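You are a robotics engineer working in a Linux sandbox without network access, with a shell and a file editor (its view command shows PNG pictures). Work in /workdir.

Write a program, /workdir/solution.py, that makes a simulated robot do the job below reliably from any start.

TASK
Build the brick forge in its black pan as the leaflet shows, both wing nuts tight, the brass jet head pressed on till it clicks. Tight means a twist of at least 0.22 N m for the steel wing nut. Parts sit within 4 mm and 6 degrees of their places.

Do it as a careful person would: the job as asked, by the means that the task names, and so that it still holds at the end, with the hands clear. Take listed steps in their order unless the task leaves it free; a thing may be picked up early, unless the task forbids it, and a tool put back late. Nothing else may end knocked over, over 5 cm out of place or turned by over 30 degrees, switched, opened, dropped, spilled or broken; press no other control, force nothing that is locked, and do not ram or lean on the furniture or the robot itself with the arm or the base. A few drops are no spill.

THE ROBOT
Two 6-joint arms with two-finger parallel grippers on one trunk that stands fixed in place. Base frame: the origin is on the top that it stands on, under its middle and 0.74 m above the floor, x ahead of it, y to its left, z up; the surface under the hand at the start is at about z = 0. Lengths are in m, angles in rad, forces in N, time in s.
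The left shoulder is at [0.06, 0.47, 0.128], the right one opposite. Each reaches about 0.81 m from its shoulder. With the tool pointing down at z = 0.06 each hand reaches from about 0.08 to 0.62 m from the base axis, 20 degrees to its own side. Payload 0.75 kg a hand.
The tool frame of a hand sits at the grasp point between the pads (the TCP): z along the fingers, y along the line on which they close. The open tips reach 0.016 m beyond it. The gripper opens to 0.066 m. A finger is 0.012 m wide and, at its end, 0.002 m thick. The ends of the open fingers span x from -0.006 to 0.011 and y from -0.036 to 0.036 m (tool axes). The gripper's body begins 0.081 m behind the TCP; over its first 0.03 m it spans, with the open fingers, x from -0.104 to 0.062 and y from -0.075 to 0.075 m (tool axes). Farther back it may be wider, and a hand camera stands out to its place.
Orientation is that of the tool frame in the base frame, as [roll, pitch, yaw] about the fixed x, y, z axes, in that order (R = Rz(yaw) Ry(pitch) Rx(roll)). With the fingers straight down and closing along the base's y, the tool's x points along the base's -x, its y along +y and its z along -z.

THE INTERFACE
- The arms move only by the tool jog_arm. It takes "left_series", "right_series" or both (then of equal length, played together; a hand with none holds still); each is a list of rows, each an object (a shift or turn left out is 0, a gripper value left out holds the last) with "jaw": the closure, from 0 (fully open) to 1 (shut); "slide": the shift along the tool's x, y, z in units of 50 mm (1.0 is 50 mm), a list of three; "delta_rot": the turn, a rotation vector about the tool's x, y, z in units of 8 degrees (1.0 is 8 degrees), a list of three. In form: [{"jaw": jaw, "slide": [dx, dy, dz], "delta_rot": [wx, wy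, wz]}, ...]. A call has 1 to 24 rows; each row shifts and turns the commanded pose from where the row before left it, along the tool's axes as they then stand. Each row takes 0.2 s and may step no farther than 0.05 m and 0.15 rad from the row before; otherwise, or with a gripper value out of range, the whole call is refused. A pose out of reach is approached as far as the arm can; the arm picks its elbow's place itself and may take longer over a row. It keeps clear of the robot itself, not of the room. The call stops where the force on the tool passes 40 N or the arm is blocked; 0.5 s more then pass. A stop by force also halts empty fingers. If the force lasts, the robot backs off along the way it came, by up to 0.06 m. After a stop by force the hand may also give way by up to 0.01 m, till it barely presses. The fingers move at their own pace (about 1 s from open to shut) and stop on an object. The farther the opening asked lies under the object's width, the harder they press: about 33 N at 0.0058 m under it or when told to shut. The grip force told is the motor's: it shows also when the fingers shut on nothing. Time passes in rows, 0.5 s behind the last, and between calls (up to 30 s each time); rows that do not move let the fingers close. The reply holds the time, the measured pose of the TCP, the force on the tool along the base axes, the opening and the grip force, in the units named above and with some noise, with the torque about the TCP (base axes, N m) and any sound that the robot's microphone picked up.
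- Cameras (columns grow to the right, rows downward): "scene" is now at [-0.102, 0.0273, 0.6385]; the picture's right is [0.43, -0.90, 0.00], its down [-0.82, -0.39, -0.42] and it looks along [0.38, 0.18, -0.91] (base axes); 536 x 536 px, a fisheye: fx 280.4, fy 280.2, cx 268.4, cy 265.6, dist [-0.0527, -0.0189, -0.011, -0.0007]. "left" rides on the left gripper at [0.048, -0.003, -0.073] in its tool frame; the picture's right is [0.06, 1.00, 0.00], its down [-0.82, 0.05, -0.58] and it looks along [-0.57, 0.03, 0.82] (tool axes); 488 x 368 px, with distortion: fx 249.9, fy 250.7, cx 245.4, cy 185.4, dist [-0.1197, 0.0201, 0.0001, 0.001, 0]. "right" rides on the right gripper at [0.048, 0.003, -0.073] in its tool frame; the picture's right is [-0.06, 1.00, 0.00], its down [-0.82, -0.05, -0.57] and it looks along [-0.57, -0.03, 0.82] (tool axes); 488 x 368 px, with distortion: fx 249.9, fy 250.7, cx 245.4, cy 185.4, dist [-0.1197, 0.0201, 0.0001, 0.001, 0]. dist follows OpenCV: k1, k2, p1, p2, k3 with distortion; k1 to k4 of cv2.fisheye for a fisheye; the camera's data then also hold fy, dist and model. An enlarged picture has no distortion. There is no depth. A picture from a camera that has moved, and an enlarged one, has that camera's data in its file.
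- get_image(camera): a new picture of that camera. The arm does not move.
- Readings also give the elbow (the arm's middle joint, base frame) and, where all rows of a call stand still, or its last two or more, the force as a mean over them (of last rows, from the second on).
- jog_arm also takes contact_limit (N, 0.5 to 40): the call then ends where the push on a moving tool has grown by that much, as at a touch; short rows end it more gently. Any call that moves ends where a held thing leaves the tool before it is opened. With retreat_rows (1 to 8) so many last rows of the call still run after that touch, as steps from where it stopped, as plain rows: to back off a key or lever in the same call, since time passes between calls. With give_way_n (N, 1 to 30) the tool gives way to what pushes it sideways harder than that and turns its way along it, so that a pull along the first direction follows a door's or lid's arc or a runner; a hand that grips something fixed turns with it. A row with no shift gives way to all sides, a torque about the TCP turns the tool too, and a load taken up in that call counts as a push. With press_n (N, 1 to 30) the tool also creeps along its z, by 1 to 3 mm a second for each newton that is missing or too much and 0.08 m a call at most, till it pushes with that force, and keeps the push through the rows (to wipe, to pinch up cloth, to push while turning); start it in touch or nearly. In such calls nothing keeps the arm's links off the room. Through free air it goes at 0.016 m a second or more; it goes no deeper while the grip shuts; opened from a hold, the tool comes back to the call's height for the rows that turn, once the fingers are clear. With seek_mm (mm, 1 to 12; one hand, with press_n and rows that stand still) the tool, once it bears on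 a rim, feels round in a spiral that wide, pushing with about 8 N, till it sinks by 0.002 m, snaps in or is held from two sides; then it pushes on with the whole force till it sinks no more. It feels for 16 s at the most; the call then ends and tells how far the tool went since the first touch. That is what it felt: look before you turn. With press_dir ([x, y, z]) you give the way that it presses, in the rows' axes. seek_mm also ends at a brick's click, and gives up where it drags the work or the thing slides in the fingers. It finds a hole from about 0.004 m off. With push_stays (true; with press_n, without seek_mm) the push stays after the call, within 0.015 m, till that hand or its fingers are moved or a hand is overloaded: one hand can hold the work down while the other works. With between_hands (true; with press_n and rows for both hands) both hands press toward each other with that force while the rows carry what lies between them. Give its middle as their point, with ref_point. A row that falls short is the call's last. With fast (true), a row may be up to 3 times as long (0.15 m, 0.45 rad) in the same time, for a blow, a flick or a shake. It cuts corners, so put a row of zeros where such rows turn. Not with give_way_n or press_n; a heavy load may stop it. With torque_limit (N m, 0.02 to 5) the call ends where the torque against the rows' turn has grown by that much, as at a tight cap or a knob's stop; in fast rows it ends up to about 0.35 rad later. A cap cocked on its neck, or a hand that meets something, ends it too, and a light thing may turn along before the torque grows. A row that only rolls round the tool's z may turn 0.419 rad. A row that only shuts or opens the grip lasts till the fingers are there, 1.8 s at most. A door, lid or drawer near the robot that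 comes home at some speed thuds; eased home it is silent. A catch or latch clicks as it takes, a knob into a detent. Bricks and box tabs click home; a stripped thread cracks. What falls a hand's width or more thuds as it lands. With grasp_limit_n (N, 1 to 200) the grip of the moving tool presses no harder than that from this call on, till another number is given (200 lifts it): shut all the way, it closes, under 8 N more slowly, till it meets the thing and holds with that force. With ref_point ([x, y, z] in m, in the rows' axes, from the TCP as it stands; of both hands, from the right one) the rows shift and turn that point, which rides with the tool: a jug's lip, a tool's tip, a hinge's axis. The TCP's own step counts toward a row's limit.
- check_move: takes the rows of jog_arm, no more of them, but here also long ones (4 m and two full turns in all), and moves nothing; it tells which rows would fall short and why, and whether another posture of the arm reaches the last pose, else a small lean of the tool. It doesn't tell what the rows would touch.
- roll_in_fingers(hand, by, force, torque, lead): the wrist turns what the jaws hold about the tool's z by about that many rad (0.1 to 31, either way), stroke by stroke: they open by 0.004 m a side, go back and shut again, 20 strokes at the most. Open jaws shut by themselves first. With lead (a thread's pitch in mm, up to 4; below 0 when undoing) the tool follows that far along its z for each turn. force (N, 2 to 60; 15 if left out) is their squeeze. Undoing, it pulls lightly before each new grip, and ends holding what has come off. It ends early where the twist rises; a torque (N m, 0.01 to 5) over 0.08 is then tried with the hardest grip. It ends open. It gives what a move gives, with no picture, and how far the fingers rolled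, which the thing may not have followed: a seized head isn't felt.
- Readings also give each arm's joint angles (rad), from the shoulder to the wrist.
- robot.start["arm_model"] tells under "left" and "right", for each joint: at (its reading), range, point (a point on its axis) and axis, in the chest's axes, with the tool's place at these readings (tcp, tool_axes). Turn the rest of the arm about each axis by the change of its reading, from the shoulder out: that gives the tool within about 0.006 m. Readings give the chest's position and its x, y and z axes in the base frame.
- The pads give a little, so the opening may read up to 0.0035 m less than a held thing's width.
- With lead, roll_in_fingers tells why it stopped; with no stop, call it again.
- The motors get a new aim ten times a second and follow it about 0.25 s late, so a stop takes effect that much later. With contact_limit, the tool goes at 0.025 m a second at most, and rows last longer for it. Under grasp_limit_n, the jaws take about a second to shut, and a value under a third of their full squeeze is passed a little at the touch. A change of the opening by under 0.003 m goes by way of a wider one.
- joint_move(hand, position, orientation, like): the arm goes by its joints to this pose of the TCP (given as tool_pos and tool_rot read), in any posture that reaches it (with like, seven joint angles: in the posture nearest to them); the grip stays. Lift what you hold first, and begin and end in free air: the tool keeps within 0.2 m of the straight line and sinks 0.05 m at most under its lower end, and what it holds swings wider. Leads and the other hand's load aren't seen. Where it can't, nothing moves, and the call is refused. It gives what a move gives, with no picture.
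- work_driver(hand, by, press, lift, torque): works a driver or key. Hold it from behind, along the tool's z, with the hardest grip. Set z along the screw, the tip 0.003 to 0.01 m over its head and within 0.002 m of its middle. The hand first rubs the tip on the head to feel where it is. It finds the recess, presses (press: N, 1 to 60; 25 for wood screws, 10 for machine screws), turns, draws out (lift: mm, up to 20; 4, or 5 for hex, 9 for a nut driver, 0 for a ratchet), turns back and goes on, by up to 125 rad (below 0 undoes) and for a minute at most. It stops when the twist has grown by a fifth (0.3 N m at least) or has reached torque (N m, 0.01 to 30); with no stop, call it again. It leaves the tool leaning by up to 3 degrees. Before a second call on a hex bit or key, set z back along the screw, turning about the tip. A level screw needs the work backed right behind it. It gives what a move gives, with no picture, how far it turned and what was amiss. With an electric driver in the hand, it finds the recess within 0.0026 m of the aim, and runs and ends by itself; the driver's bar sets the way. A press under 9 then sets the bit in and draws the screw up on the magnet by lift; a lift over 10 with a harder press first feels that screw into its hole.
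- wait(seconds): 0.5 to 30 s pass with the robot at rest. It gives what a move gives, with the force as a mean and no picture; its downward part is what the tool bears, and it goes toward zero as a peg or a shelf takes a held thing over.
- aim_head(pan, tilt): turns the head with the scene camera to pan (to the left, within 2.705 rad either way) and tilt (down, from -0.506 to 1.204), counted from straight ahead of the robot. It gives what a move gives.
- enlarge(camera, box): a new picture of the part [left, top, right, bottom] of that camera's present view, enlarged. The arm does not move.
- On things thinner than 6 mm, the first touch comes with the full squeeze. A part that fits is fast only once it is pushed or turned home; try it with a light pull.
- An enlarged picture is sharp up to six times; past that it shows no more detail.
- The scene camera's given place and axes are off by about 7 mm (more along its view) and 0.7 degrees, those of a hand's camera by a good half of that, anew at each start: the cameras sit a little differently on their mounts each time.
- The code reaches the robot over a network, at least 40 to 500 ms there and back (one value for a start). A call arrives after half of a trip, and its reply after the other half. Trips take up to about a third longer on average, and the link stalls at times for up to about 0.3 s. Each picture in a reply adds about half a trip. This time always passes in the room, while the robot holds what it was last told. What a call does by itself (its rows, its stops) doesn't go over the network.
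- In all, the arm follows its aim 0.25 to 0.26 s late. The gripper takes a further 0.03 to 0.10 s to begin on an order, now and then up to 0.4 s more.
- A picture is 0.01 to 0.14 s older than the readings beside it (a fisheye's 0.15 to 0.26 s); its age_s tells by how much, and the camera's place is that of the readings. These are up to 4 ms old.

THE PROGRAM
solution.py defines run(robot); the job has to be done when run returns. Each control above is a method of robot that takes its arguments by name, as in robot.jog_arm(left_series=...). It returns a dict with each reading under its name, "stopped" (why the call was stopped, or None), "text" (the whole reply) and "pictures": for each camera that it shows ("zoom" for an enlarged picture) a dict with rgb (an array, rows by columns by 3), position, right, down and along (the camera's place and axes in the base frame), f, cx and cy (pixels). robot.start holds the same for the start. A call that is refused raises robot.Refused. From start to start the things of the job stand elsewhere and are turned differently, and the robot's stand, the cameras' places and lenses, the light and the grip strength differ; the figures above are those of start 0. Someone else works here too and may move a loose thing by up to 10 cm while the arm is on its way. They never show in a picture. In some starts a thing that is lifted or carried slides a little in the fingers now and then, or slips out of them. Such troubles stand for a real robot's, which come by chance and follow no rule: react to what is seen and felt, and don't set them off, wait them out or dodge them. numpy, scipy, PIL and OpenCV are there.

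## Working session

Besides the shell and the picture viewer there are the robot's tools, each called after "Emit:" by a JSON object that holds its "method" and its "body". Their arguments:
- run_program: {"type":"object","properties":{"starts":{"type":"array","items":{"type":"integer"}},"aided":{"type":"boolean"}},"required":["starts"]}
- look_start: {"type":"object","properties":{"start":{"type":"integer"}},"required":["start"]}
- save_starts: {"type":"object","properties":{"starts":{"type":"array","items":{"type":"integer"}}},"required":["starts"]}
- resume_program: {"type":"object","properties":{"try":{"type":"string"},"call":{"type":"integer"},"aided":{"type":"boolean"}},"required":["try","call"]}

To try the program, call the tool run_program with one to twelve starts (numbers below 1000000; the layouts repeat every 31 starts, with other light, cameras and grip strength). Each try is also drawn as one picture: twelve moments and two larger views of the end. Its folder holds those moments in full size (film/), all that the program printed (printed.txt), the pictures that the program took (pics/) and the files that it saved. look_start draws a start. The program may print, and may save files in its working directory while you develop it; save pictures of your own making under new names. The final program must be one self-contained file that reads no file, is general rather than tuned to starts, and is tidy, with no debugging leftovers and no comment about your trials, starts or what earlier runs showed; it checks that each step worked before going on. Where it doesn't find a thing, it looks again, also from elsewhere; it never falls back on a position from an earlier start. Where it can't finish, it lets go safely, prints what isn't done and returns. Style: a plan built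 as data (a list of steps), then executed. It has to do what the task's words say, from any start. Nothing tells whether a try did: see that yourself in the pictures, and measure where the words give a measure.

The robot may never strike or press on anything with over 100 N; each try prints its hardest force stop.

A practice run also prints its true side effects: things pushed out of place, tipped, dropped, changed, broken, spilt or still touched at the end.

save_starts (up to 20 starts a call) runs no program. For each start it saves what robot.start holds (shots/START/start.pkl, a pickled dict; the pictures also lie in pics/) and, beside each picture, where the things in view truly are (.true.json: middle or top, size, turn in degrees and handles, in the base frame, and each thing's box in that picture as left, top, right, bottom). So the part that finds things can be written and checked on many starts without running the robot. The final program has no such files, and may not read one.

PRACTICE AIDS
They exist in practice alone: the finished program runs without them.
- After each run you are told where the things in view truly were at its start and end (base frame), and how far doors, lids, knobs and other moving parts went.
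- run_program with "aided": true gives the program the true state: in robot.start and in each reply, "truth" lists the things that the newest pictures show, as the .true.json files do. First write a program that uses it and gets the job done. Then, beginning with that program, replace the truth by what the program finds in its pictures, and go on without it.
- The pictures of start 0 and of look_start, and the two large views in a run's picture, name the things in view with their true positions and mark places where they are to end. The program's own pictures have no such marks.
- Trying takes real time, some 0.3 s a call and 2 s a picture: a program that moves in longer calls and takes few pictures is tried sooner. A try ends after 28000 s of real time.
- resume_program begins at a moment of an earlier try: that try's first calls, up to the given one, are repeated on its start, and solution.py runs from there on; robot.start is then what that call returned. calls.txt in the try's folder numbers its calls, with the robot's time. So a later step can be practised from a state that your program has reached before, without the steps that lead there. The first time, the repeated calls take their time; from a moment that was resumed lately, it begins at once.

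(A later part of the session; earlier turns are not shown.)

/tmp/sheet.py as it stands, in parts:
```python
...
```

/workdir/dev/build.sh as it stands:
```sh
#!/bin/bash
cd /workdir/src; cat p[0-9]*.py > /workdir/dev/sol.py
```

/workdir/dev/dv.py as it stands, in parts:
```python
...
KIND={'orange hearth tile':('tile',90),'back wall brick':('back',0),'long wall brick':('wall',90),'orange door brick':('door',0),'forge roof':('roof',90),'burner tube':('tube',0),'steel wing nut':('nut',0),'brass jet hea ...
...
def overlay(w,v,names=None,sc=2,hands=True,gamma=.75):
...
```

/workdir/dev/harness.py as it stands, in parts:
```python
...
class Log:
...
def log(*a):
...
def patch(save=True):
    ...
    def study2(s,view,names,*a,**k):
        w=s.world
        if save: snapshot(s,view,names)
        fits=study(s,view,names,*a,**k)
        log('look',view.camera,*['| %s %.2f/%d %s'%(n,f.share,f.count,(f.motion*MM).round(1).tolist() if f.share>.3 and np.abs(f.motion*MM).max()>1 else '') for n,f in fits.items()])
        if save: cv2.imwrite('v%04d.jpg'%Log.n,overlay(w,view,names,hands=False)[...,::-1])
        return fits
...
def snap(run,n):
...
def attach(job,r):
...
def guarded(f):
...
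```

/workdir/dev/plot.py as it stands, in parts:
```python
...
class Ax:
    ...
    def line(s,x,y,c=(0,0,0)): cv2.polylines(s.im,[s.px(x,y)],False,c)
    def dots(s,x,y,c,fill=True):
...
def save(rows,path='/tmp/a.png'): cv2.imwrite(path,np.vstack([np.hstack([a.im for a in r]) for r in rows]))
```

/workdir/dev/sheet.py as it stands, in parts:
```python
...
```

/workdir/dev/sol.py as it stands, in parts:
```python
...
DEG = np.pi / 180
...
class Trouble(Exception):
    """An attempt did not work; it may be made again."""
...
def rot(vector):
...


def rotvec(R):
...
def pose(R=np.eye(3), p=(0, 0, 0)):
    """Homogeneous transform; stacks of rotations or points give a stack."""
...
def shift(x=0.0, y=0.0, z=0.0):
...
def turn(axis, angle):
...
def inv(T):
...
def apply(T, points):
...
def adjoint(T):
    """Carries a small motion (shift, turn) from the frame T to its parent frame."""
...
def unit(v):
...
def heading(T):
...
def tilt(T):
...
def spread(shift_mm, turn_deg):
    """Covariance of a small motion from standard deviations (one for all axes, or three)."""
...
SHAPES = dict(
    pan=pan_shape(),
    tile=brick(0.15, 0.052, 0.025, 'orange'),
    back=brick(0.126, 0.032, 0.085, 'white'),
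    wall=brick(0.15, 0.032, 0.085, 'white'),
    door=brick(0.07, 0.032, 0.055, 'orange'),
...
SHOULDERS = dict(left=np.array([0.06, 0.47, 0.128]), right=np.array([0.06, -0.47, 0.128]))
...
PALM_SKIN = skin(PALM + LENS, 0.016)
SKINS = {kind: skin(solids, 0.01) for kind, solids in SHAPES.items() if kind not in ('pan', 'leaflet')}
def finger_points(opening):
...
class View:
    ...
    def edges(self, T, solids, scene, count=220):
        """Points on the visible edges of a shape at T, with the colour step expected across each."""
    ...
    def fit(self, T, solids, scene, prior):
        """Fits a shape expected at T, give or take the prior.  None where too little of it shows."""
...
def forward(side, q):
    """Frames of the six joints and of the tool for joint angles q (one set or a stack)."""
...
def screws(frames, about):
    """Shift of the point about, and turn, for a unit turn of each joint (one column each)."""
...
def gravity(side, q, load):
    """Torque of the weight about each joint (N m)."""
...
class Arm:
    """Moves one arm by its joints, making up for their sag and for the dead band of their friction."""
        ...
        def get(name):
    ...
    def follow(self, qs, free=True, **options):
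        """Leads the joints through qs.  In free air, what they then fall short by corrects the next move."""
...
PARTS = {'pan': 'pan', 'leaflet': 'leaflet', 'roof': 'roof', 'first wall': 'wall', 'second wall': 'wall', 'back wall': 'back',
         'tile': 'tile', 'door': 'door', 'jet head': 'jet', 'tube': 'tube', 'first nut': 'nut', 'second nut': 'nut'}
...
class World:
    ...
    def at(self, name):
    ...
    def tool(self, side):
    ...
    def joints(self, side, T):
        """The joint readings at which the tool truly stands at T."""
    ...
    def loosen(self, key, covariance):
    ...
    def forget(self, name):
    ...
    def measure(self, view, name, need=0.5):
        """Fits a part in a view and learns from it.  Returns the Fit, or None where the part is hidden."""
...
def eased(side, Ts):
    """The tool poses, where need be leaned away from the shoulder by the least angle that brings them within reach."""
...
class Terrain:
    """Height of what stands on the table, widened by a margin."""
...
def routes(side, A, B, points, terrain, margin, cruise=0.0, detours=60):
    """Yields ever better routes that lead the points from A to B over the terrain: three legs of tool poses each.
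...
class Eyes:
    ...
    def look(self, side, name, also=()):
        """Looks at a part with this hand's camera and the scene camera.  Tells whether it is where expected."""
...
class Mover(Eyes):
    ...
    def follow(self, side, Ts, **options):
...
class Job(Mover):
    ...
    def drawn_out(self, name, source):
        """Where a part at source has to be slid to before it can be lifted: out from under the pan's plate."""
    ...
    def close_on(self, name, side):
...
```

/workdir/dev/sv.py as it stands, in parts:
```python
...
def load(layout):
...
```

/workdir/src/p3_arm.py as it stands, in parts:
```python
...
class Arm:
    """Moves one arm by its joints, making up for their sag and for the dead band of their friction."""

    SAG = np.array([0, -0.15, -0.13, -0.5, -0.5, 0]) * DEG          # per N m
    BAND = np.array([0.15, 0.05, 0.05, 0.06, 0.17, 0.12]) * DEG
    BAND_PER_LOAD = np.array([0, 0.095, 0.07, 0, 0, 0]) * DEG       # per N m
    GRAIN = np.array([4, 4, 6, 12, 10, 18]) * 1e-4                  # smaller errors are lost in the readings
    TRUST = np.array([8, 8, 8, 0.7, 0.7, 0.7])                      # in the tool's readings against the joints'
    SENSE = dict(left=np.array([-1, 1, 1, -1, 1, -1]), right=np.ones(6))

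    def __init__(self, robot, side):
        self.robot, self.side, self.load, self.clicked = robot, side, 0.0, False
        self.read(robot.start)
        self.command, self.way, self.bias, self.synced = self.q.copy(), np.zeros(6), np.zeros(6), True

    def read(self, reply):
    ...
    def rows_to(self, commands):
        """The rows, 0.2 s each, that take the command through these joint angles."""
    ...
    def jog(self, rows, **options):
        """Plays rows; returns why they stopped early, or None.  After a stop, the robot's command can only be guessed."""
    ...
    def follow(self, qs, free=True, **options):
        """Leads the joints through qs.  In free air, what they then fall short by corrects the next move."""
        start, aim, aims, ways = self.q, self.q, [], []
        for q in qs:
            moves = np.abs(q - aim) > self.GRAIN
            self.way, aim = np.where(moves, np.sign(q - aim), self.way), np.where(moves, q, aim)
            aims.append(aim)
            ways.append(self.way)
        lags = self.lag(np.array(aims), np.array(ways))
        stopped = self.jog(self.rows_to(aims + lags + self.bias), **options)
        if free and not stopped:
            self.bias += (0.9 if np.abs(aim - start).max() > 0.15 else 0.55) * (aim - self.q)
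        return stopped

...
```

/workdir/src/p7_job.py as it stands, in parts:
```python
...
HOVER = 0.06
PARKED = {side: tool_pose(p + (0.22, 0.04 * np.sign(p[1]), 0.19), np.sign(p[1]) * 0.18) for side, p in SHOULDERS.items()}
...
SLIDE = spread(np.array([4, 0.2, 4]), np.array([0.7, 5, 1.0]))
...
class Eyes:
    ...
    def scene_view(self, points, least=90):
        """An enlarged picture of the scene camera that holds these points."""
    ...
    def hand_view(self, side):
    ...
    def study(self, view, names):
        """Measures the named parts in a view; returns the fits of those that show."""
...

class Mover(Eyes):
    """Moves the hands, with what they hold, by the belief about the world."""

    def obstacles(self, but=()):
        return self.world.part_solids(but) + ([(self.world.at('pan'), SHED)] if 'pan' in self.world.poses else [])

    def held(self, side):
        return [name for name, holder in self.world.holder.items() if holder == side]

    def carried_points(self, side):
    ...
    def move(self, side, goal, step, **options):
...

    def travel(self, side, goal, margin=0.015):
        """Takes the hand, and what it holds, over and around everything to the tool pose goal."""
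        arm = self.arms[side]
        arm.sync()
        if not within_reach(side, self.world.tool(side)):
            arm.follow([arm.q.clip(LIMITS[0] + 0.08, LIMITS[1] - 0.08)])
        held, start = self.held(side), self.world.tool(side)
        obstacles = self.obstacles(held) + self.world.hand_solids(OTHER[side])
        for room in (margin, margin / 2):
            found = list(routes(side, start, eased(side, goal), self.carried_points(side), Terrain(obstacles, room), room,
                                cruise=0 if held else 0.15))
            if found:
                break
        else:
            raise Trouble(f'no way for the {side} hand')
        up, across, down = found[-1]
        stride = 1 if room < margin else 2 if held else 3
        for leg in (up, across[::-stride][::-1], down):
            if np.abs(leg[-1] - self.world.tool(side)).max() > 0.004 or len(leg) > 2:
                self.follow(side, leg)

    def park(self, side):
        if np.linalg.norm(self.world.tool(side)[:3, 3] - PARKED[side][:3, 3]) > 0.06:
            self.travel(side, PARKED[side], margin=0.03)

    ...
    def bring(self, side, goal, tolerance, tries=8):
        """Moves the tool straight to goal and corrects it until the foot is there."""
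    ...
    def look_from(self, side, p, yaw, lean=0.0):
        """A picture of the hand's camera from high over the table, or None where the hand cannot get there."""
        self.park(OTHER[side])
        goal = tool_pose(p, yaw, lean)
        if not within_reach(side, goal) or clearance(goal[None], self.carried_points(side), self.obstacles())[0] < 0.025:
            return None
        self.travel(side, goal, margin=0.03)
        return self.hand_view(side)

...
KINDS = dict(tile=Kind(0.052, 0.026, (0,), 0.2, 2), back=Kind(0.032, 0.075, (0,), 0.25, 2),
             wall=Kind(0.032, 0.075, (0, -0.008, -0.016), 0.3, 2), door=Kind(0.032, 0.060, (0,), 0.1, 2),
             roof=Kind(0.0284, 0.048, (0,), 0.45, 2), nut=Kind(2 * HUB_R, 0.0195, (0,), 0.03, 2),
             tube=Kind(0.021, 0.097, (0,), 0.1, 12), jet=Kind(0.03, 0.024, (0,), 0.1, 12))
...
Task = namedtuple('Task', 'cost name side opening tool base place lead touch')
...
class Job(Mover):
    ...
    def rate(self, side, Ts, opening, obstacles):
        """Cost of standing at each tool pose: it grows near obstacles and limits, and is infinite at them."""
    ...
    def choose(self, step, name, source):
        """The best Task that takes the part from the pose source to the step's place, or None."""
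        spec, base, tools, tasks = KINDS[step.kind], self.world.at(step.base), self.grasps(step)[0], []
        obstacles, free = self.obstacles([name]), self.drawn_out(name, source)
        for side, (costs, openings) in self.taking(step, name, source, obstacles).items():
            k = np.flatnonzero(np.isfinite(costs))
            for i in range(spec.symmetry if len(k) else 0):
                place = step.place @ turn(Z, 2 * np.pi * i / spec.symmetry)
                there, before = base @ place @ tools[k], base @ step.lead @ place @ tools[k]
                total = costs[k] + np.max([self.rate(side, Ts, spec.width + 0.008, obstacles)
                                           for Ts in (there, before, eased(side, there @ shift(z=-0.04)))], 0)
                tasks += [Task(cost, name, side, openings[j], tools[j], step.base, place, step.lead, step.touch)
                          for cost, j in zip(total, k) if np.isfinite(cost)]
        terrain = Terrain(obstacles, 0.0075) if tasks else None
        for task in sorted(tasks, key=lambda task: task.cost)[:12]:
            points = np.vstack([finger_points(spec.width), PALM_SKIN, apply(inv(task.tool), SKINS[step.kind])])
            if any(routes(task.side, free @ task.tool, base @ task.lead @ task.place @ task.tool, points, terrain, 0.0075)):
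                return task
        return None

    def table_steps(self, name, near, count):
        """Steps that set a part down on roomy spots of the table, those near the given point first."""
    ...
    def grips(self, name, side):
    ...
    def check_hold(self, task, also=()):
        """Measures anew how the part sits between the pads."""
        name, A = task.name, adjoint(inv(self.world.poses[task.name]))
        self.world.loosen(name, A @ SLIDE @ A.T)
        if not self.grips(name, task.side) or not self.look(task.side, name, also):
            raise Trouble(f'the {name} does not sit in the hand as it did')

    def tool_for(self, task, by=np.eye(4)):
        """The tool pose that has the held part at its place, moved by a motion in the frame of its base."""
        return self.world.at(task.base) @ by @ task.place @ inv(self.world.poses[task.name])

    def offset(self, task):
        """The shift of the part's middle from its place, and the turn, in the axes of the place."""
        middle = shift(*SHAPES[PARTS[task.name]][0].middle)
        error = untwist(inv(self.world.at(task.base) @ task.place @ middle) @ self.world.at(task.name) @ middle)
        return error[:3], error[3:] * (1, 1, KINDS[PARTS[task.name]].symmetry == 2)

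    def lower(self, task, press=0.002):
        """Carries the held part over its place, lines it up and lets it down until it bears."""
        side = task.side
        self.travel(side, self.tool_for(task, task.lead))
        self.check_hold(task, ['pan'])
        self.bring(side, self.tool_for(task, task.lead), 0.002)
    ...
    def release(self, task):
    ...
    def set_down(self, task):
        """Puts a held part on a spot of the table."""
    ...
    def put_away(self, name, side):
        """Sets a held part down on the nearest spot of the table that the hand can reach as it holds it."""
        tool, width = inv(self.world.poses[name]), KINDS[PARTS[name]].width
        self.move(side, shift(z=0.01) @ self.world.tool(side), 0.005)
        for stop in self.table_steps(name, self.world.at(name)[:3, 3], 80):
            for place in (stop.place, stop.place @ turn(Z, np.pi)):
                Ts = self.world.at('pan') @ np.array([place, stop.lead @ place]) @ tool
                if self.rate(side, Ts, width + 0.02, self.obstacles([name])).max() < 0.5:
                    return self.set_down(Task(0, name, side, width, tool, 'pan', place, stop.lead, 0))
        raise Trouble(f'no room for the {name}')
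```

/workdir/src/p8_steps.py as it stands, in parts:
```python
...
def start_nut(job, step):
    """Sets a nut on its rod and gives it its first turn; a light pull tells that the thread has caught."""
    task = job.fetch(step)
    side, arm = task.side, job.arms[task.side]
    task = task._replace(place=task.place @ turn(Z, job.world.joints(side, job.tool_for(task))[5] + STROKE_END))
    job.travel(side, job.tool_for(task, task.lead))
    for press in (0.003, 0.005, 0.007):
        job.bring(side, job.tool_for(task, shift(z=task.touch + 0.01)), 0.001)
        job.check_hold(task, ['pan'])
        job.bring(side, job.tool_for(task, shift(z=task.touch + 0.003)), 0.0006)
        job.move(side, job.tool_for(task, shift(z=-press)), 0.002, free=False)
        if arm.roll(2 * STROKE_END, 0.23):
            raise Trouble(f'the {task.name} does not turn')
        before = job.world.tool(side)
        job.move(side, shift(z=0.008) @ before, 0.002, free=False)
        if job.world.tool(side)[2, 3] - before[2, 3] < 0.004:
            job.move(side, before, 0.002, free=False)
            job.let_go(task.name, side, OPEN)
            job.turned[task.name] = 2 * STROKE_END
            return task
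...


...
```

View /tmp/a.png

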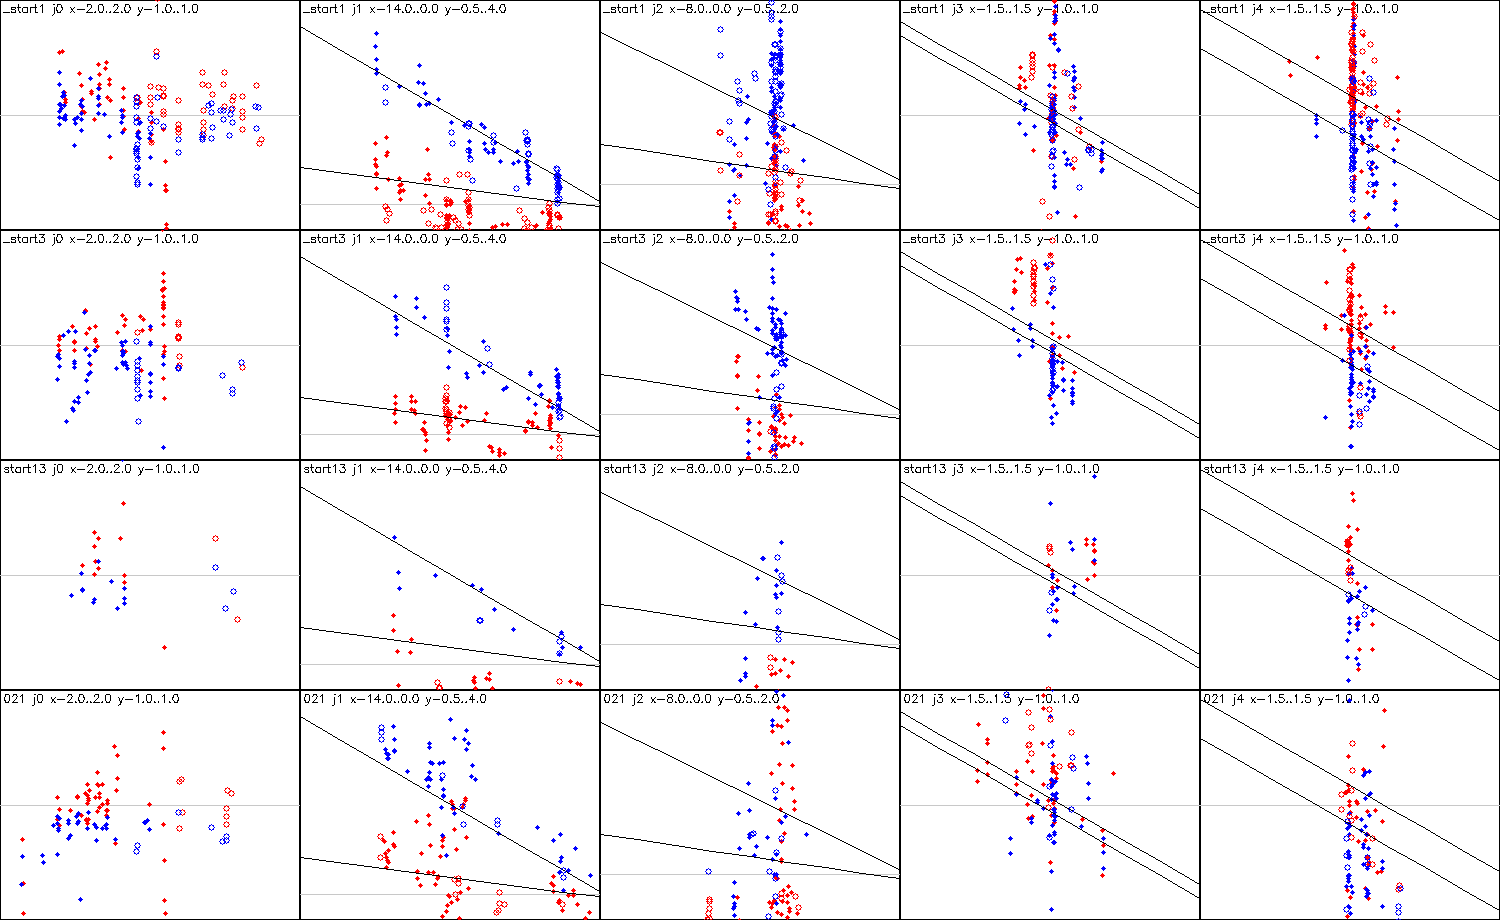

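```bash
cd /workdir/dev; export OMP_NUM_THREADS=1 OPENBLAS_NUM_THREADS=1; cat > lagfit2.py <<'E'
from dv import *
from plot import *
import sys
run,side=sys.argv[1:3]
recs,moves=pickle.load(open(min(glob.glob('/workdir/runs/%s*'%run),key=len)+'/recs.pkl','rb'))
M=[m for m in moves if m['side']==side and m['free'] and not m['stop']][:150]
q=np.array([m['q'] for m in M]); lag=np.array([m['cmd']-m['q'] for m in M]); way=np.array([m['way'] for m in M]); mv=np.array([m['q']-m['q0'] for m in M])
tq=np.array([gravity(side,m['q'],m['load']) for m in M]); res=lag-(Arm.SAG*tq+way*(Arm.BAND+Arm.BAND_PER_LOAD*abs(tq)))
rows=[]
for j in range(6):
    ax=Ax('j%d'%j,(0,len(M)),(-1.5,1.5),1500,170); rows.append([ax]); i=np.arange(len(M))
    ax.line(i,res[:,j]/DEG,(160,160,160))
    for w,c in ((1,(0,0,255)),(-1,(255,0,0))):
        for big in (0,1):
            ok=(way[:,j]==w)&((np.abs(mv).max(1)>.1)==big); ax.dots(i[ok],res[ok,j]/DEG,c,not big)
    ax.line(i,[1.3*(m['load']>0)-1.4 for m in M],(0,160,0))
save(rows)
E
python3 lagfit2.py 024_start1 left
```

```text
(no output)
```

View /tmp/a.png

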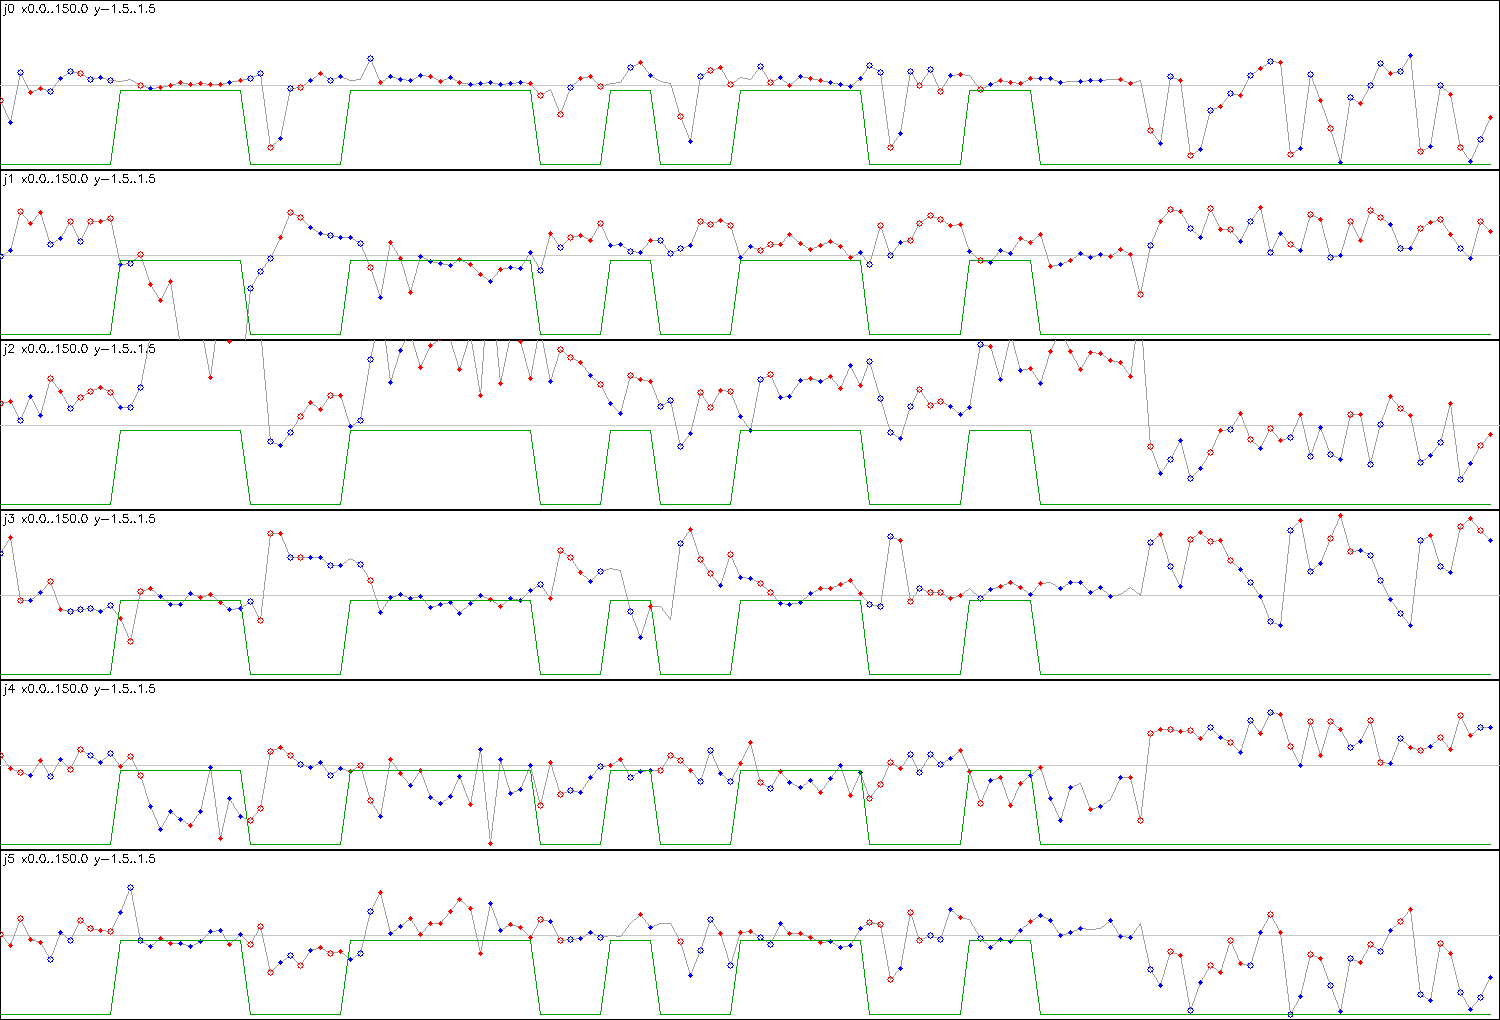

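```bash
cd /workdir/dev; export OMP_NUM_THREADS=1 OPENBLAS_NUM_THREADS=1; cat > lagfit3.py <<'E'
from dv import *
import sys
for run in sys.argv[1:]:
  recs,moves=pickle.load(open(min(glob.glob('/workdir/runs/%s*'%run),key=len)+'/recs.pkl','rb'))
  for side in ('left','right'):
    cuts=[0]+[n for n,name,k,r in recs if (r.get('stopped') and side+'_series' in k) or (name=='joint_move' and k['hand']==side)]+[9999]
    for a,b in zip(cuts,cuts[1:]):
        M=[m for m in moves if m['side']==side and m['free'] and not m['stop'] and a<m['n']<b]
        if len(M)<14: continue
        A=[];y=[];jj=[]
        for m in M:
            tq=gravity(side,m['q'],m['load']); fr=forward(side,m['cmd']); Ji=np.linalg.inv(screws(fr,np.array([.3,0,.15])+SHOULDERS[side]*[0,.5,0]))
            mv=m['q']-m['q0']
            for j in range(6):
                if abs(mv[j])>.003 and np.sign(mv[j])==m['way'][j]:
                    e=np.eye(6)[j]; w=m['way'][j]
                    A.append(np.r_[-Ji[j]/DEG*np.r_[[1e-3]*3,[DEG]*3],e*tq[j],e*w,e*w*abs(tq[j])]); y.append((m['cmd']-m['q'])[j]/DEG); jj.append(j)
        A,y,jj=map(np.array,(A,y,jj)); x0=np.r_[np.zeros(6),Arm.SAG/DEG,Arm.BAND/DEG,Arm.BAND_PER_LOAD/DEG]
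        sd=np.r_[[5]*3,[1]*3,0.001,.05,.05,.3,.3,.001,[.15]*6,.001,.05,.05,.1,.1,.001]
        r0=y-A@x0; w=np.ones(len(y))
        for _ in range(5):
            z=np.linalg.solve((A*sd).T@((A*sd)*w[:,None])/.01+np.eye(24),(A*sd).T@(w*r0)/.01); x=x0+z*sd; r=y-A@x; w=1/(1+(r/.25)**2)
        print(run,side,a,b,len(M),'G',x[:6]); print('   sag',x[7:11].round(3),'band',x[12:18],'perload',x[19:23].round(3))
        print('   rms before',np.array([r0[jj==j].std() for j in range(6)]),'after',np.array([r[jj==j].std() for j in range(6)]))
E
python3 lagfit3.py 024_start1 024_start3 024_start13 021 023
```

```text
024_start1 left 0 9999 185 G [ 0.61 -2.49  4.76 -0.92 -0.66 -0.09]
   sag [-0.18 -0.15 -0.98 -0.56] band [0.11 0.33 0.27 0.11 0.22 0.13] perload [ 0.08  0.05 -0.14 -0.09]
   rms before [0.54 0.49 0.82 0.57 0.53 0.49] after [0.2  0.34 0.45 0.17 0.38 0.28]
024_start1 right 0 399 67 G [ 0.78  0.71  6.13  1.18 -0.66 -0.07]
   sag [-0.19 -0.17 -0.76 -0.25] band [0.13 0.17 0.17 0.1  0.22 0.17] perload [ 0.09  0.05 -0.03 -0.01]
   rms before [0.8  0.27 0.39 0.65 0.3  0.68] after [0.19 0.13 0.31 0.16 0.27 0.19]
024_start1 right 404 9999 70 G [-1.04  0.15 -0.36 -0.07  0.03 -0.07]
   sag [-0.15 -0.16 -1.23 -0.49] band [0.15 0.2  0.18 0.07 0.25 0.21] perload [ 0.09  0.12  0.06 -0.  ]
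   rms before [0.18 0.34 0.47 0.16 0.25 0.23] after [0.18 0.23 0.33 0.11 0.22 0.19]
024_start3 left 0 129 55 G [ 0.83 -0.38  4.53 -0.4  -0.69 -0.01]
   sag [-0.17 -0.14 -0.47 -0.39] band [0.11 0.38 0.27 0.11 0.19 0.1 ] perload [ 0.07  0.06 -0.01  0.07]
   rms before [0.25 0.29 0.39 0.52 0.26 0.33] after [0.14 0.17 0.3  0.21 0.21 0.24]
024_start3 left 134 9999 93 G [ 0.13  0.49 -1.21  0.13  0.25 -0.06]
   sag [-0.15 -0.14 -0.66 -0.31] band [0.14 0.15 0.36 0.13 0.24 0.12] perload [ 0.1   0.05  0.17 -0.05]
   rms before [0.23 0.23 0.38 0.23 0.25 0.3 ] after [0.2  0.18 0.26 0.13 0.22 0.25]
024_start3 right 0 9999 38 G [ 3.4   0.39  3.04 -0.09 -0.82 -0.03]
   sag [-0.17 -0.2  -0.55 -0.54] band [0.15 0.15 0.17 0.09 0.23 0.16] perload [ 0.11  0.11  0.01 -0.01]
   rms before [0.15 0.31 0.72 0.33 0.45 0.17] after [0.16 0.2  0.36 0.1  0.28 0.15]
024_start13 left 0 9999 55 G [ 2.26 -1.72  5.26 -0.66 -0.83 -0.  ]
   sag [-0.15 -0.2  -0.33 -0.41] band [0.18 0.3  0.33 0.06 0.23 0.19] perload [ 0.07  0.04 -0.08 -0.07]
   rms before [0.42 0.36 0.67 0.37 0.39 0.35] after [0.32 0.31 0.47 0.2  0.29 0.24]
021 left 0 9999 180 G [ 1.74 -1.4   2.59 -0.54 -0.36  0.17]
   sag [-0.17 -0.15 -0.62 -1.  ] band [0.12 0.36 0.45 0.14 0.17 0.12] perload [ 0.07 -0.   -0.01  0.09]
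   rms before [0.33 0.84 2.06 0.41 1.8  0.31] after [0.28 0.8  1.91 0.22 1.74 0.31]
021 right 0 9999 33 G [ 2.37  0.73  3.43 -0.02 -0.69  0.05]
   sag [-0.16 -0.17 -0.97 -0.67] band [0.14 0.15 0.17 0.04 0.23 0.15] perload [ 0.11  0.05 -0.06 -0.07]
   rms before [0.13 0.38 0.38 0.27 0.32 0.27] after [0.13 0.18 0.32 0.17 0.19 0.19]
023 left 0 372 23 G [ 2.43 -1.98  4.39 -0.59 -0.55  0.05]
   sag [-0.15 -0.11 -0.49 -0.5 ] band [0.13 0.1  0.17 0.07 0.29 0.14] perload [ 0.08  0.08  0.   -0.  ]
   rms before [0.16 0.21 0.48 0.42 0.32 0.22] after [0.1  0.2  0.27 0.12 0.21 0.24]
023 right 0 490 26 G [ 2.92  0.92  5.64  0.02 -0.92 -0.23]
   sag [-0.16 -0.13 -0.51 -0.34] band [0.1  0.05 0.17 0.04 0.34 0.07] perload [0.1  0.11 0.   0.03]
   rms before [0.16 0.22 0.59 0.52 0.4  0.22] after [0.12 0.18 0.41 0.11 0.31 0.19]
```

```bash
cd /workdir; cat > solution.py <<'E'
import sys; sys.path.insert(0,'/workdir/dev')
from harness import *
def go(robot):
    job,view,names=snap('024_start2',44); attach(job,robot); Log.n=44
    w=job.world; arm=job.arms['left']; side='left'
    patch()
    src=w.at('tile'); free=job.drawn_out('tile',src)
    job.close_on('tile',side)
    T0=w.tool(side); pts=apply(src,SKINS['tile']); loc=apply(inv(w.at('pan')),pts)
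    jam=pts[(loc[:,1]<.104)&(loc[:,2]>.02)].mean(0); d=unit((free-src)[:3,3]); log('jam',jam,'dir',d,'dist',(free-src)[:3,3])
    for k in range(16):
        pull=min(.004+.002*k,.012); here=w.tool(side)
        now=apply(w.at('tile')@inv(src),jam); adv=(now-jam)@d
        about=pose(p=jam+d*(adv+pull))@turn(Z,(-1)**k*7*DEG)@pose(p=-jam)
        st=arm.follow(w.joints(side,line(here,about@T0,.006,.05)),False)
        log('k',k,'adv %.1f'%(adv*1e3),'head %.1f'%(heading(w.at('tile'))/DEG),'F',arm.force,'T',arm.torque,'open',arm.opening,st)
        if st: break
        if k%4==3: w.loosen('tile',spread(2,3)); job.look(side,'tile',['pan']); log('tile',(apply(w.at('tile')@inv(src),jam)-jam)*1e3)
run=guarded(go)
E
```

```text
(no output)
```

Emit:
{"method": "resume_program", "body": {"try": "024_start2", "call": 44}}

```text
start 2: the program ran to its end; ended at 149 s after 26 calls; force stops 0; side effects: bf floor is still touched; picture: runs/025_start2/film.png
truly, at the start (base frame, m): orange hearth tile middle [0.37, 0.148, 0.012], turned -113.0 degrees; back wall brick middle [0.575, 0.227, 0.043], turned -175.0 degrees; long wall brick middle [0.376, 0.262, 0.043], turned 109.0 degrees; long wall brick middle [0.376, 0.36, 0.043], turned -98.0 degrees; orange door brick middle [0.063, -0.194, 0.028], turned 149.0 degrees; forge roof middle [0.383, -0.214, 0.031], turned 68.0 degrees; burner tube middle [0.145, -0.318, 0.058], turned 54.0 degrees; steel wing nut middle [0.202, 0.22, 0.013], turned 166.0 degrees; steel wing nut middle [0.614, 0.289, 0.013], turned 19.0 degrees; brass jet head middle [0.396, -0.421, 0.027], turned -173.0 degrees; leaflet middle [0.631, -0.279, 0.133], turned -89.0 degrees
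truly, at the end (base frame, m): orange hearth tile middle [0.37, 0.15, 0.012], turned -114.0 degrees; back wall brick middle [0.575, 0.227, 0.043], turned -175.0 degrees; long wall brick middle [0.376, 0.262, 0.043], turned 109.0 degrees; long wall brick middle [0.376, 0.36, 0.043], turned -98.0 degrees; orange door brick middle [0.063, -0.194, 0.028], turned 149.0 degrees; forge roof middle [0.383, -0.214, 0.031], turned 68.0 degrees; burner tube middle [0.145, -0.318, 0.058], turned 54.0 degrees; steel wing nut middle [0.202, 0.22, 0.013], turned 166.0 degrees; steel wing nut middle [0.614, 0.289, 0.013], turned 19.0 degrees; brass jet head middle [0.396, -0.421, 0.027], turned -173.0 degrees
cpu 4 sim 147 calls 70 wall 23:43:14-23:44:20
```

```bash
cd /workdir; cut -c1-200 runs/025*/log.txt | grep -v "  mv"
```

```text
[46 114] jam [0.42 0.1  0.02] dir [-0.71  0.71  0.  ] dist [-0.02  0.02  0.  ]
[47 116] k 0 adv 0.0 head 157.6 F [10.9 -3.2 -0.7] T [-0.25  0.27 -1.09] open 0.0516 None
[48 117] k 1 adv 0.5 head 156.1 F [  9.  -16.9  -2.4] T [ 0.58 -0.22  0.99] open 0.0517 None
[49 119] k 2 adv 0.8 head 157.7 F [13.8 -7.6 -3. ] T [-0.26  0.03 -0.98] open 0.0516 None
[50 121] k 3 adv 2.0 head 155.8 F [  9.7 -19.   -4.1] T [ 0.47 -0.49  1.01] open 0.0517 None
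[51 121] look left | pan 0.70/86  | tile 0.66/140 [-3.1, -0.8, -2.4, -1.6, -1.5, 1.4]
[52 121] look scene | pan 0.73/249 [-0.6, -0.2, 1.1, -0.0, 0.1, 0.0] | tile 0.96/51 
[52 121] tile [ 0.63  0.28 -0.29]
[53 124] k 4 adv -0.2 head 158.9 F [14.3 -8.  -6.7] T [-0.18 -0.19 -1.04] open 0.0517 None
[54 126] k 5 adv 1.5 head 156.9 F [ 11.5 -20.3  -5. ] T [ 0.43 -0.3   1.01] open 0.0517 None
[55 128] k 6 adv 1.8 head 158.9 F [13.7 -7.4 -6.8] T [-0.22 -0.16 -1.  ] open 0.0517 None
[56 130] k 7 adv 3.3 head 156.7 F [ 12.4 -20.8  -4.6] T [ 0.64 -0.2   0.94] open 0.052 None
[57 130] look left | pan 0.63/89  | tile 0.64/145 [-3.8, -0.2, -1.8, -0.7, -0.5, -0.0]
[58 130] look scene | pan 0.71/231  | tile 0.97/65 
[58 130] tile [ 0.16  0.38 -0.43]
[59 133] k 8 adv 0.2 head 158.2 F [3.4 2.3 1.9] T [-0.52 -0.11 -1.15] open 0.0516 None
[60 135] k 9 adv 1.6 head 156.7 F [  5.3 -13.7   5.8] T [ 0.67 -0.23  0.96] open 0.0516 None
[61 137] k 10 adv 1.0 head 158.2 F [6.1 0.2 5.2] T [-0.64  0.   -1.12] open 0.0515 None
[62 138] k 11 adv 1.8 head 156.5 F [  7.6 -14.3  -2.1] T [ 0.48 -0.32  0.96] open 0.0516 None
[63 138] look left | pan 0.63/94  | tile 0.63/144 [-2.2, 0.1, -0.2, -0.3, 0.5, -0.2]
[64 138] look scene | pan 0.77/233  | tile 0.96/65 
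[64 138] tile [ 0.2   0.56 -0.26]
[65 142] k 12 adv 0.3 head 157.4 F [1.9 4.1 4. ] T [-0.52 -0.02 -1.18] open 0.0515 None
[66 144] k 13 adv 0.5 head 156.3 F [  4.6 -11.8   3.4] T [ 0.71 -0.24  0.92] open 0.0515 None
[67 146] k 14 adv 0.1 head 157.5 F [1.1 4.3 3.2] T [-0.58  0.   -1.17] open 0.0516 None
[68 147] k 15 adv 0.6 head 156.3 F [  3.5 -11.1   5.7] T [ 0.55 -0.05  1.  ] open 0.0515 None
[69 147] look left | pan 0.64/94  | tile 0.64/147 
[70 147] look scene | pan 0.78/235  | tile 0.94/66 
[70 147] tile [ 0.33  0.65 -0.52]
```

```bash
cd /workdir; python3 - <<'E'
import re
def sub(path,a,b):
    s=open(path).read(); assert s.count(a)==1,(path,a,s.count(a)); open(path,'w').write(s.replace(a,b))
p='src/p3_arm.py'
sub(p,"""    SAG = np.array([0, -0.15, -0.13, -0.5, -0.5, 0]) * DEG          # per N m
    BAND = np.array([0.15, 0.05, 0.05, 0.06, 0.17, 0.12]) * DEG
    BAND_PER_LOAD = np.array([0, 0.095, 0.07, 0, 0, 0]) * DEG       # per N m""",
"""    SAG = np.array([0, -0.16, -0.15, -0.65, -0.45, 0]) * DEG        # per N m
    BAND = np.array([0.14, 0.12, 0.12, 0.08, 0.2, 0.13]) * DEG
    BAND_PER_LOAD = np.array([0, 0.09, 0.065, 0, 0, 0]) * DEG       # per N m""")
sub(p,"self.q.copy(), np.zeros(6), np.zeros(6), True","self.q.copy(), np.zeros(6), np.zeros(6), False")
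sub(p,"""        stopped = self.jog(self.rows_to(aims + lags + self.bias), **options)
        if free and not stopped:
            self.bias += (0.9 if np.abs(aim - start).max() > 0.15 else 0.55) * (aim - self.q)
""","""        biases = self.bias * np.exp(-np.abs(aims - start)[:, :5].max(1, keepdims=True) / 0.5)
        stopped = self.jog(self.rows_to(aims + lags + biases), **options)
        if free and not stopped:
            self.bias = biases[-1] + (0.8 if np.abs(aim - start).max() > 0.15 else 0.55) * (aim - self.q)
""")
p='src/p7_job.py'
sub(p,"def travel(self, side, goal, margin=0.015):","def travel(self, side, goal):")
sub(p,"""        for room in (margin, margin / 2):
            found = list(routes(side, start, eased(side, goal), self.carried_points(side), Terrain(obstacles, room), room,
                                cruise=0 if held else 0.15))
""","""        for room in MARGINS:
            found = list(routes(side, start, eased(side, goal), self.carried_points(side), Terrain(obstacles, 0.8 * room), room,
                                cruise=0.15 if room > 0.02 and not held else 0))
""")
sub(p,"stride = 1 if room < margin else 2 if held else 3","stride = 1 if held else int(room / 0.01)")
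sub(p,"self.travel(side, PARKED[side], margin=0.03)","self.travel(side, PARKED[side])")
sub(p,"self.travel(side, goal, margin=0.03)","self.travel(side, goal)")
sub(p,"""class Mover(Eyes):""","""MARGINS = 0.032, 0.022, 0.015, 0.01     # a route keeps the widest of these that the arm's reach allows


class Mover(Eyes):""")
sub(p,"""        terrain = Terrain(obstacles, 0.0075) if tasks else None
        for task in sorted(tasks, key=lambda task: task.cost)[:12]:
            points = np.vstack([finger_points(spec.width), PALM_SKIN, apply(inv(task.tool), SKINS[step.kind])])
            if any(routes(task.side, free @ task.tool, base @ task.lead @ task.place @ task.tool, points, terrain, 0.0075)):
                return task
""","""        terrain = Terrain(obstacles, 0.8 * MARGINS[-1]) if tasks else None
        for task in sorted(tasks, key=lambda task: task.cost)[:12]:
            hand = np.vstack([finger_points(task.opening), PALM_SKIN])
            trips = ((free @ task.tool, base @ task.lead @ task.place @ task.tool,
                      np.vstack([finger_points(spec.width), PALM_SKIN, apply(inv(task.tool), SKINS[step.kind])])),
                     (PARKED[task.side], eased(task.side, source @ task.tool @ shift(z=-HOVER)), hand))
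            if all(any(routes(task.side, *trip, terrain, MARGINS[-1])) for trip in trips):
                return task
""")
sub(p,"""        if not self.grips(name, task.side) or not self.look(task.side, name, also):
            raise Trouble(f'the {name} does not sit in the hand as it did')
""","""        if not self.grips(name, task.side) or not self.look(task.side, name, also):
            raise Trouble(f'the {name} does not sit in the hand as it did')

    def see_in_hand(self, name, side):
        \"\"\"Finds out how a part sits between the pads after it has slid or swung far.\"\"\"
        world, held, found = self.world, self.world.poses[name], []
        views = [self.hand_view(side), self.scene_view(apply(world.tool(side), 0.1 * np.vstack([np.eye(3), -np.eye(3)])))]
        A = adjoint(inv(held))
        world.loosen(name, A @ SLIDE @ A.T)
        for angle, slid in itertools.product(np.arange(-72, 73, 12) * DEG, (0, 0.01)):
            world.poses[name] = turn(Y, angle) @ pose(p=-slid * held[:3, 2]) @ held
            fits = [world.measure(view, name, need=np.inf) for view in views]
            found.append((sum(fit.count * (fit.share - 0.5) for fit in fits if fit), world.poses[name]))
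        score, best = max(found, key=lambda row: row[0])
        world.poses[name] = best if score > 0 else held
        for view in views if score > 0 else ():
            self.study(view, [name])
""")
sub(p,"""        tool, width = inv(self.world.poses[name]), KINDS[PARTS[name]].width
        self.move(side, shift(z=0.01) @ self.world.tool(side), 0.005)
        for stop in self.table_steps(name, self.world.at(name)[:3, 3], 80):
            for place in (stop.place, stop.place @ turn(Z, np.pi)):
                Ts = self.world.at('pan') @ np.array([place, stop.lead @ place]) @ tool
                if self.rate(side, Ts, width + 0.02, self.obstacles([name])).max() < 0.5:
                    return self.set_down(Task(0, name, side, width, tool, 'pan', place, stop.lead, 0))
""","""        self.see_in_hand(name, side)
        tool, width, now = inv(self.world.poses[name]), KINDS[PARTS[name]].width, self.world.at(name)
        lean, stops = rotvec(rot(-heading(now) * Z) @ now[:3, :3]), self.table_steps(name, now[:3, 3], 80)
        for share, stop, yaw in itertools.product((0, 0.5, 1), stops, (0, np.pi)):
            R = rot(yaw * Z) @ rot(share * lean)
            place = stop.place @ pose(R, -(SKINS[PARTS[name]] @ R[2]).min() * Z)
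            Ts = self.world.at('pan') @ np.array([place, stop.lead @ place]) @ tool
            if self.rate(side, Ts, width + 0.02, self.obstacles([name])).max() < 0.5:
                self.travel(side, Ts[1])
                self.bring(side, shift(z=0.005) @ Ts[0], 0.002)
                self.move(side, shift(z=-0.003) @ Ts[0], 0.002, free=False)
                self.release(Task(0, name, side, width, tool, 'pan', place, stop.lead, 0))
                return self.world.forget(name)
""")
p='src/p8_steps.py'
sub(p,"""        before = job.world.tool(side)
        job.move(side, shift(z=0.008) @ before, 0.002, free=False)
        if job.world.tool(side)[2, 3] - before[2, 3] < 0.004:
""","""        before, felt = job.world.tool(side), []
        for lift in (0.004, 0.009):
            job.move(side, shift(z=lift) @ before, 0.002, free=False)
            felt.append((job.world.tool(side)[2, 3], -arm.force[2]))
        risen, pulled = np.diff(felt, axis=0)[0]
        if pulled > 1200 * (risen - 0.001):
""")
E
cat >> dev/harness.py <<'E'
def vs_truth(job,name):
    tr=getattr(job.robot,'truth',None)
    c=[t for t in tr or [] if t['name'] in KIND and KIND[t['name']][0]==PARTS[name]]
    if not c or name not in job.world.poses: return ''
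    pts=apply(job.world.at(name),np.vstack([s.edges[0] for s in SHAPES[PARTS[name]]])); loc=np.vstack([s.edges[0] for s in SHAPES[PARTS[name]]])
    mid=apply(job.world.at(name),(loc.max(0)+loc.min(0))/2); t=min(c,key=lambda t:np.linalg.norm(mid-t['centre']))
    return ' TRUE d%s tilt %s/%.0f'%(((mid-t['centre'])*1e3).round().astype(int).tolist(),t['tilt'],tilt(job.world.at(name))/DEG)
E
sed -i "s/else '') for n,f in fits.items()\])$/else '') for n,f in fits.items()],vs_truth(s,names[-1]) if names[-1]!='pan' else '')/" dev/harness.py; grep -n "vs_truth" dev/harness.py | cut -c1-80
bash dev/build.sh; cd dev;  export OMP_NUM_THREADS=1 OPENBLAS_NUM_THREADS=1; cat t14.py; cat > t20.py <<'E'
from harness import *
job,view,names=snap('024_start13',94); job2,view2,_=snap('024_start13',95)
job2.hand_view=lambda s: view; job2.scene_view=lambda p: view2
t=time.time(); job2.see_in_hand('back wall','left'); print(time.time()-t, tilt(job2.world.at('back wall'))/DEG)
view.T=job2.world.at('left')
cv2.imwrite('/tmp/a.png',np.vstack([overlay(job2.world,view,['back wall'],1,False)[:,:384],overlay(job2.world,view2,['back wall'],1,False)[:,:384]])[...,::-1])
E
python3 t20.py
```

```text
31:        log('look',view.camera,*['| %s %.2f/%d %s'%(n,f.share,f.count,(f.moti
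96:def vs_truth(job,name):
from dv import *
import sys
G=pickle.load(open('/workdir/dev/survey_truth.pkl','rb'))
def mk(l):
    job=Job(Replay(pickle.load(open('/workdir/shots/%d/start.pkl'%l,'rb')))); w=job.world
    for n,T in G[l]['poses'].items(): w.put({'jet':'jet head'}.get(n,n),T,NUDGED)
    if 'leaflet' not in w.poses: w.put('leaflet',planar(.62,-.35,0),NUDGED)
    job.placed=['pan']; return job
def dry(job):
    w=job.world; out=[]
    def desc(t):
        return '%s%.0f(%.1f%s)'%(t.side[0].upper(),np.arcsin(-t.tool[2,0]*1)/DEG*-1,t.cost,'n' if t.opening<KINDS[PARTS[t.name]].width+.009 else '')
    def pick(t):
        d=job.drawn_out(t.name,w.at(t.name))[:2,3]-w.at(t.name)[:2,3]
        out.append(desc(t)+(' out%s'%(d*1e3).round() if d.any() else '')); return t
    def set_down(t):
        out.append('[%s]>%s>'%(t.name,(w.at(t.base)@t.place)[:2,3])); w.put(t.name,w.at(t.base)@t.place,NUDGED)
    job.pick=pick; job.set_down=set_down
    make_room(job,None)
    for step in PLAN:
        if step.lead is None: continue
        out.append(' | '+step.kind+' ')
        try: n=job.fetch(step).name
        except Trouble: out.append('NONE'); n=[n for n in job.loose() if PARTS[n]==step.kind][0]
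        w.put(n,w.at(step.base)@step.place,NUDGED); job.placed.append(n)
    return ''.join(out)
if __name__=='__main__':
  for l in map(int,sys.argv[1:]):
    t0=time.time(); s=dry(mk(l)); print(l,'%.0fs'%(time.time()-t0),s,flush=True)
9.394407987594604 54.626890378301056
```

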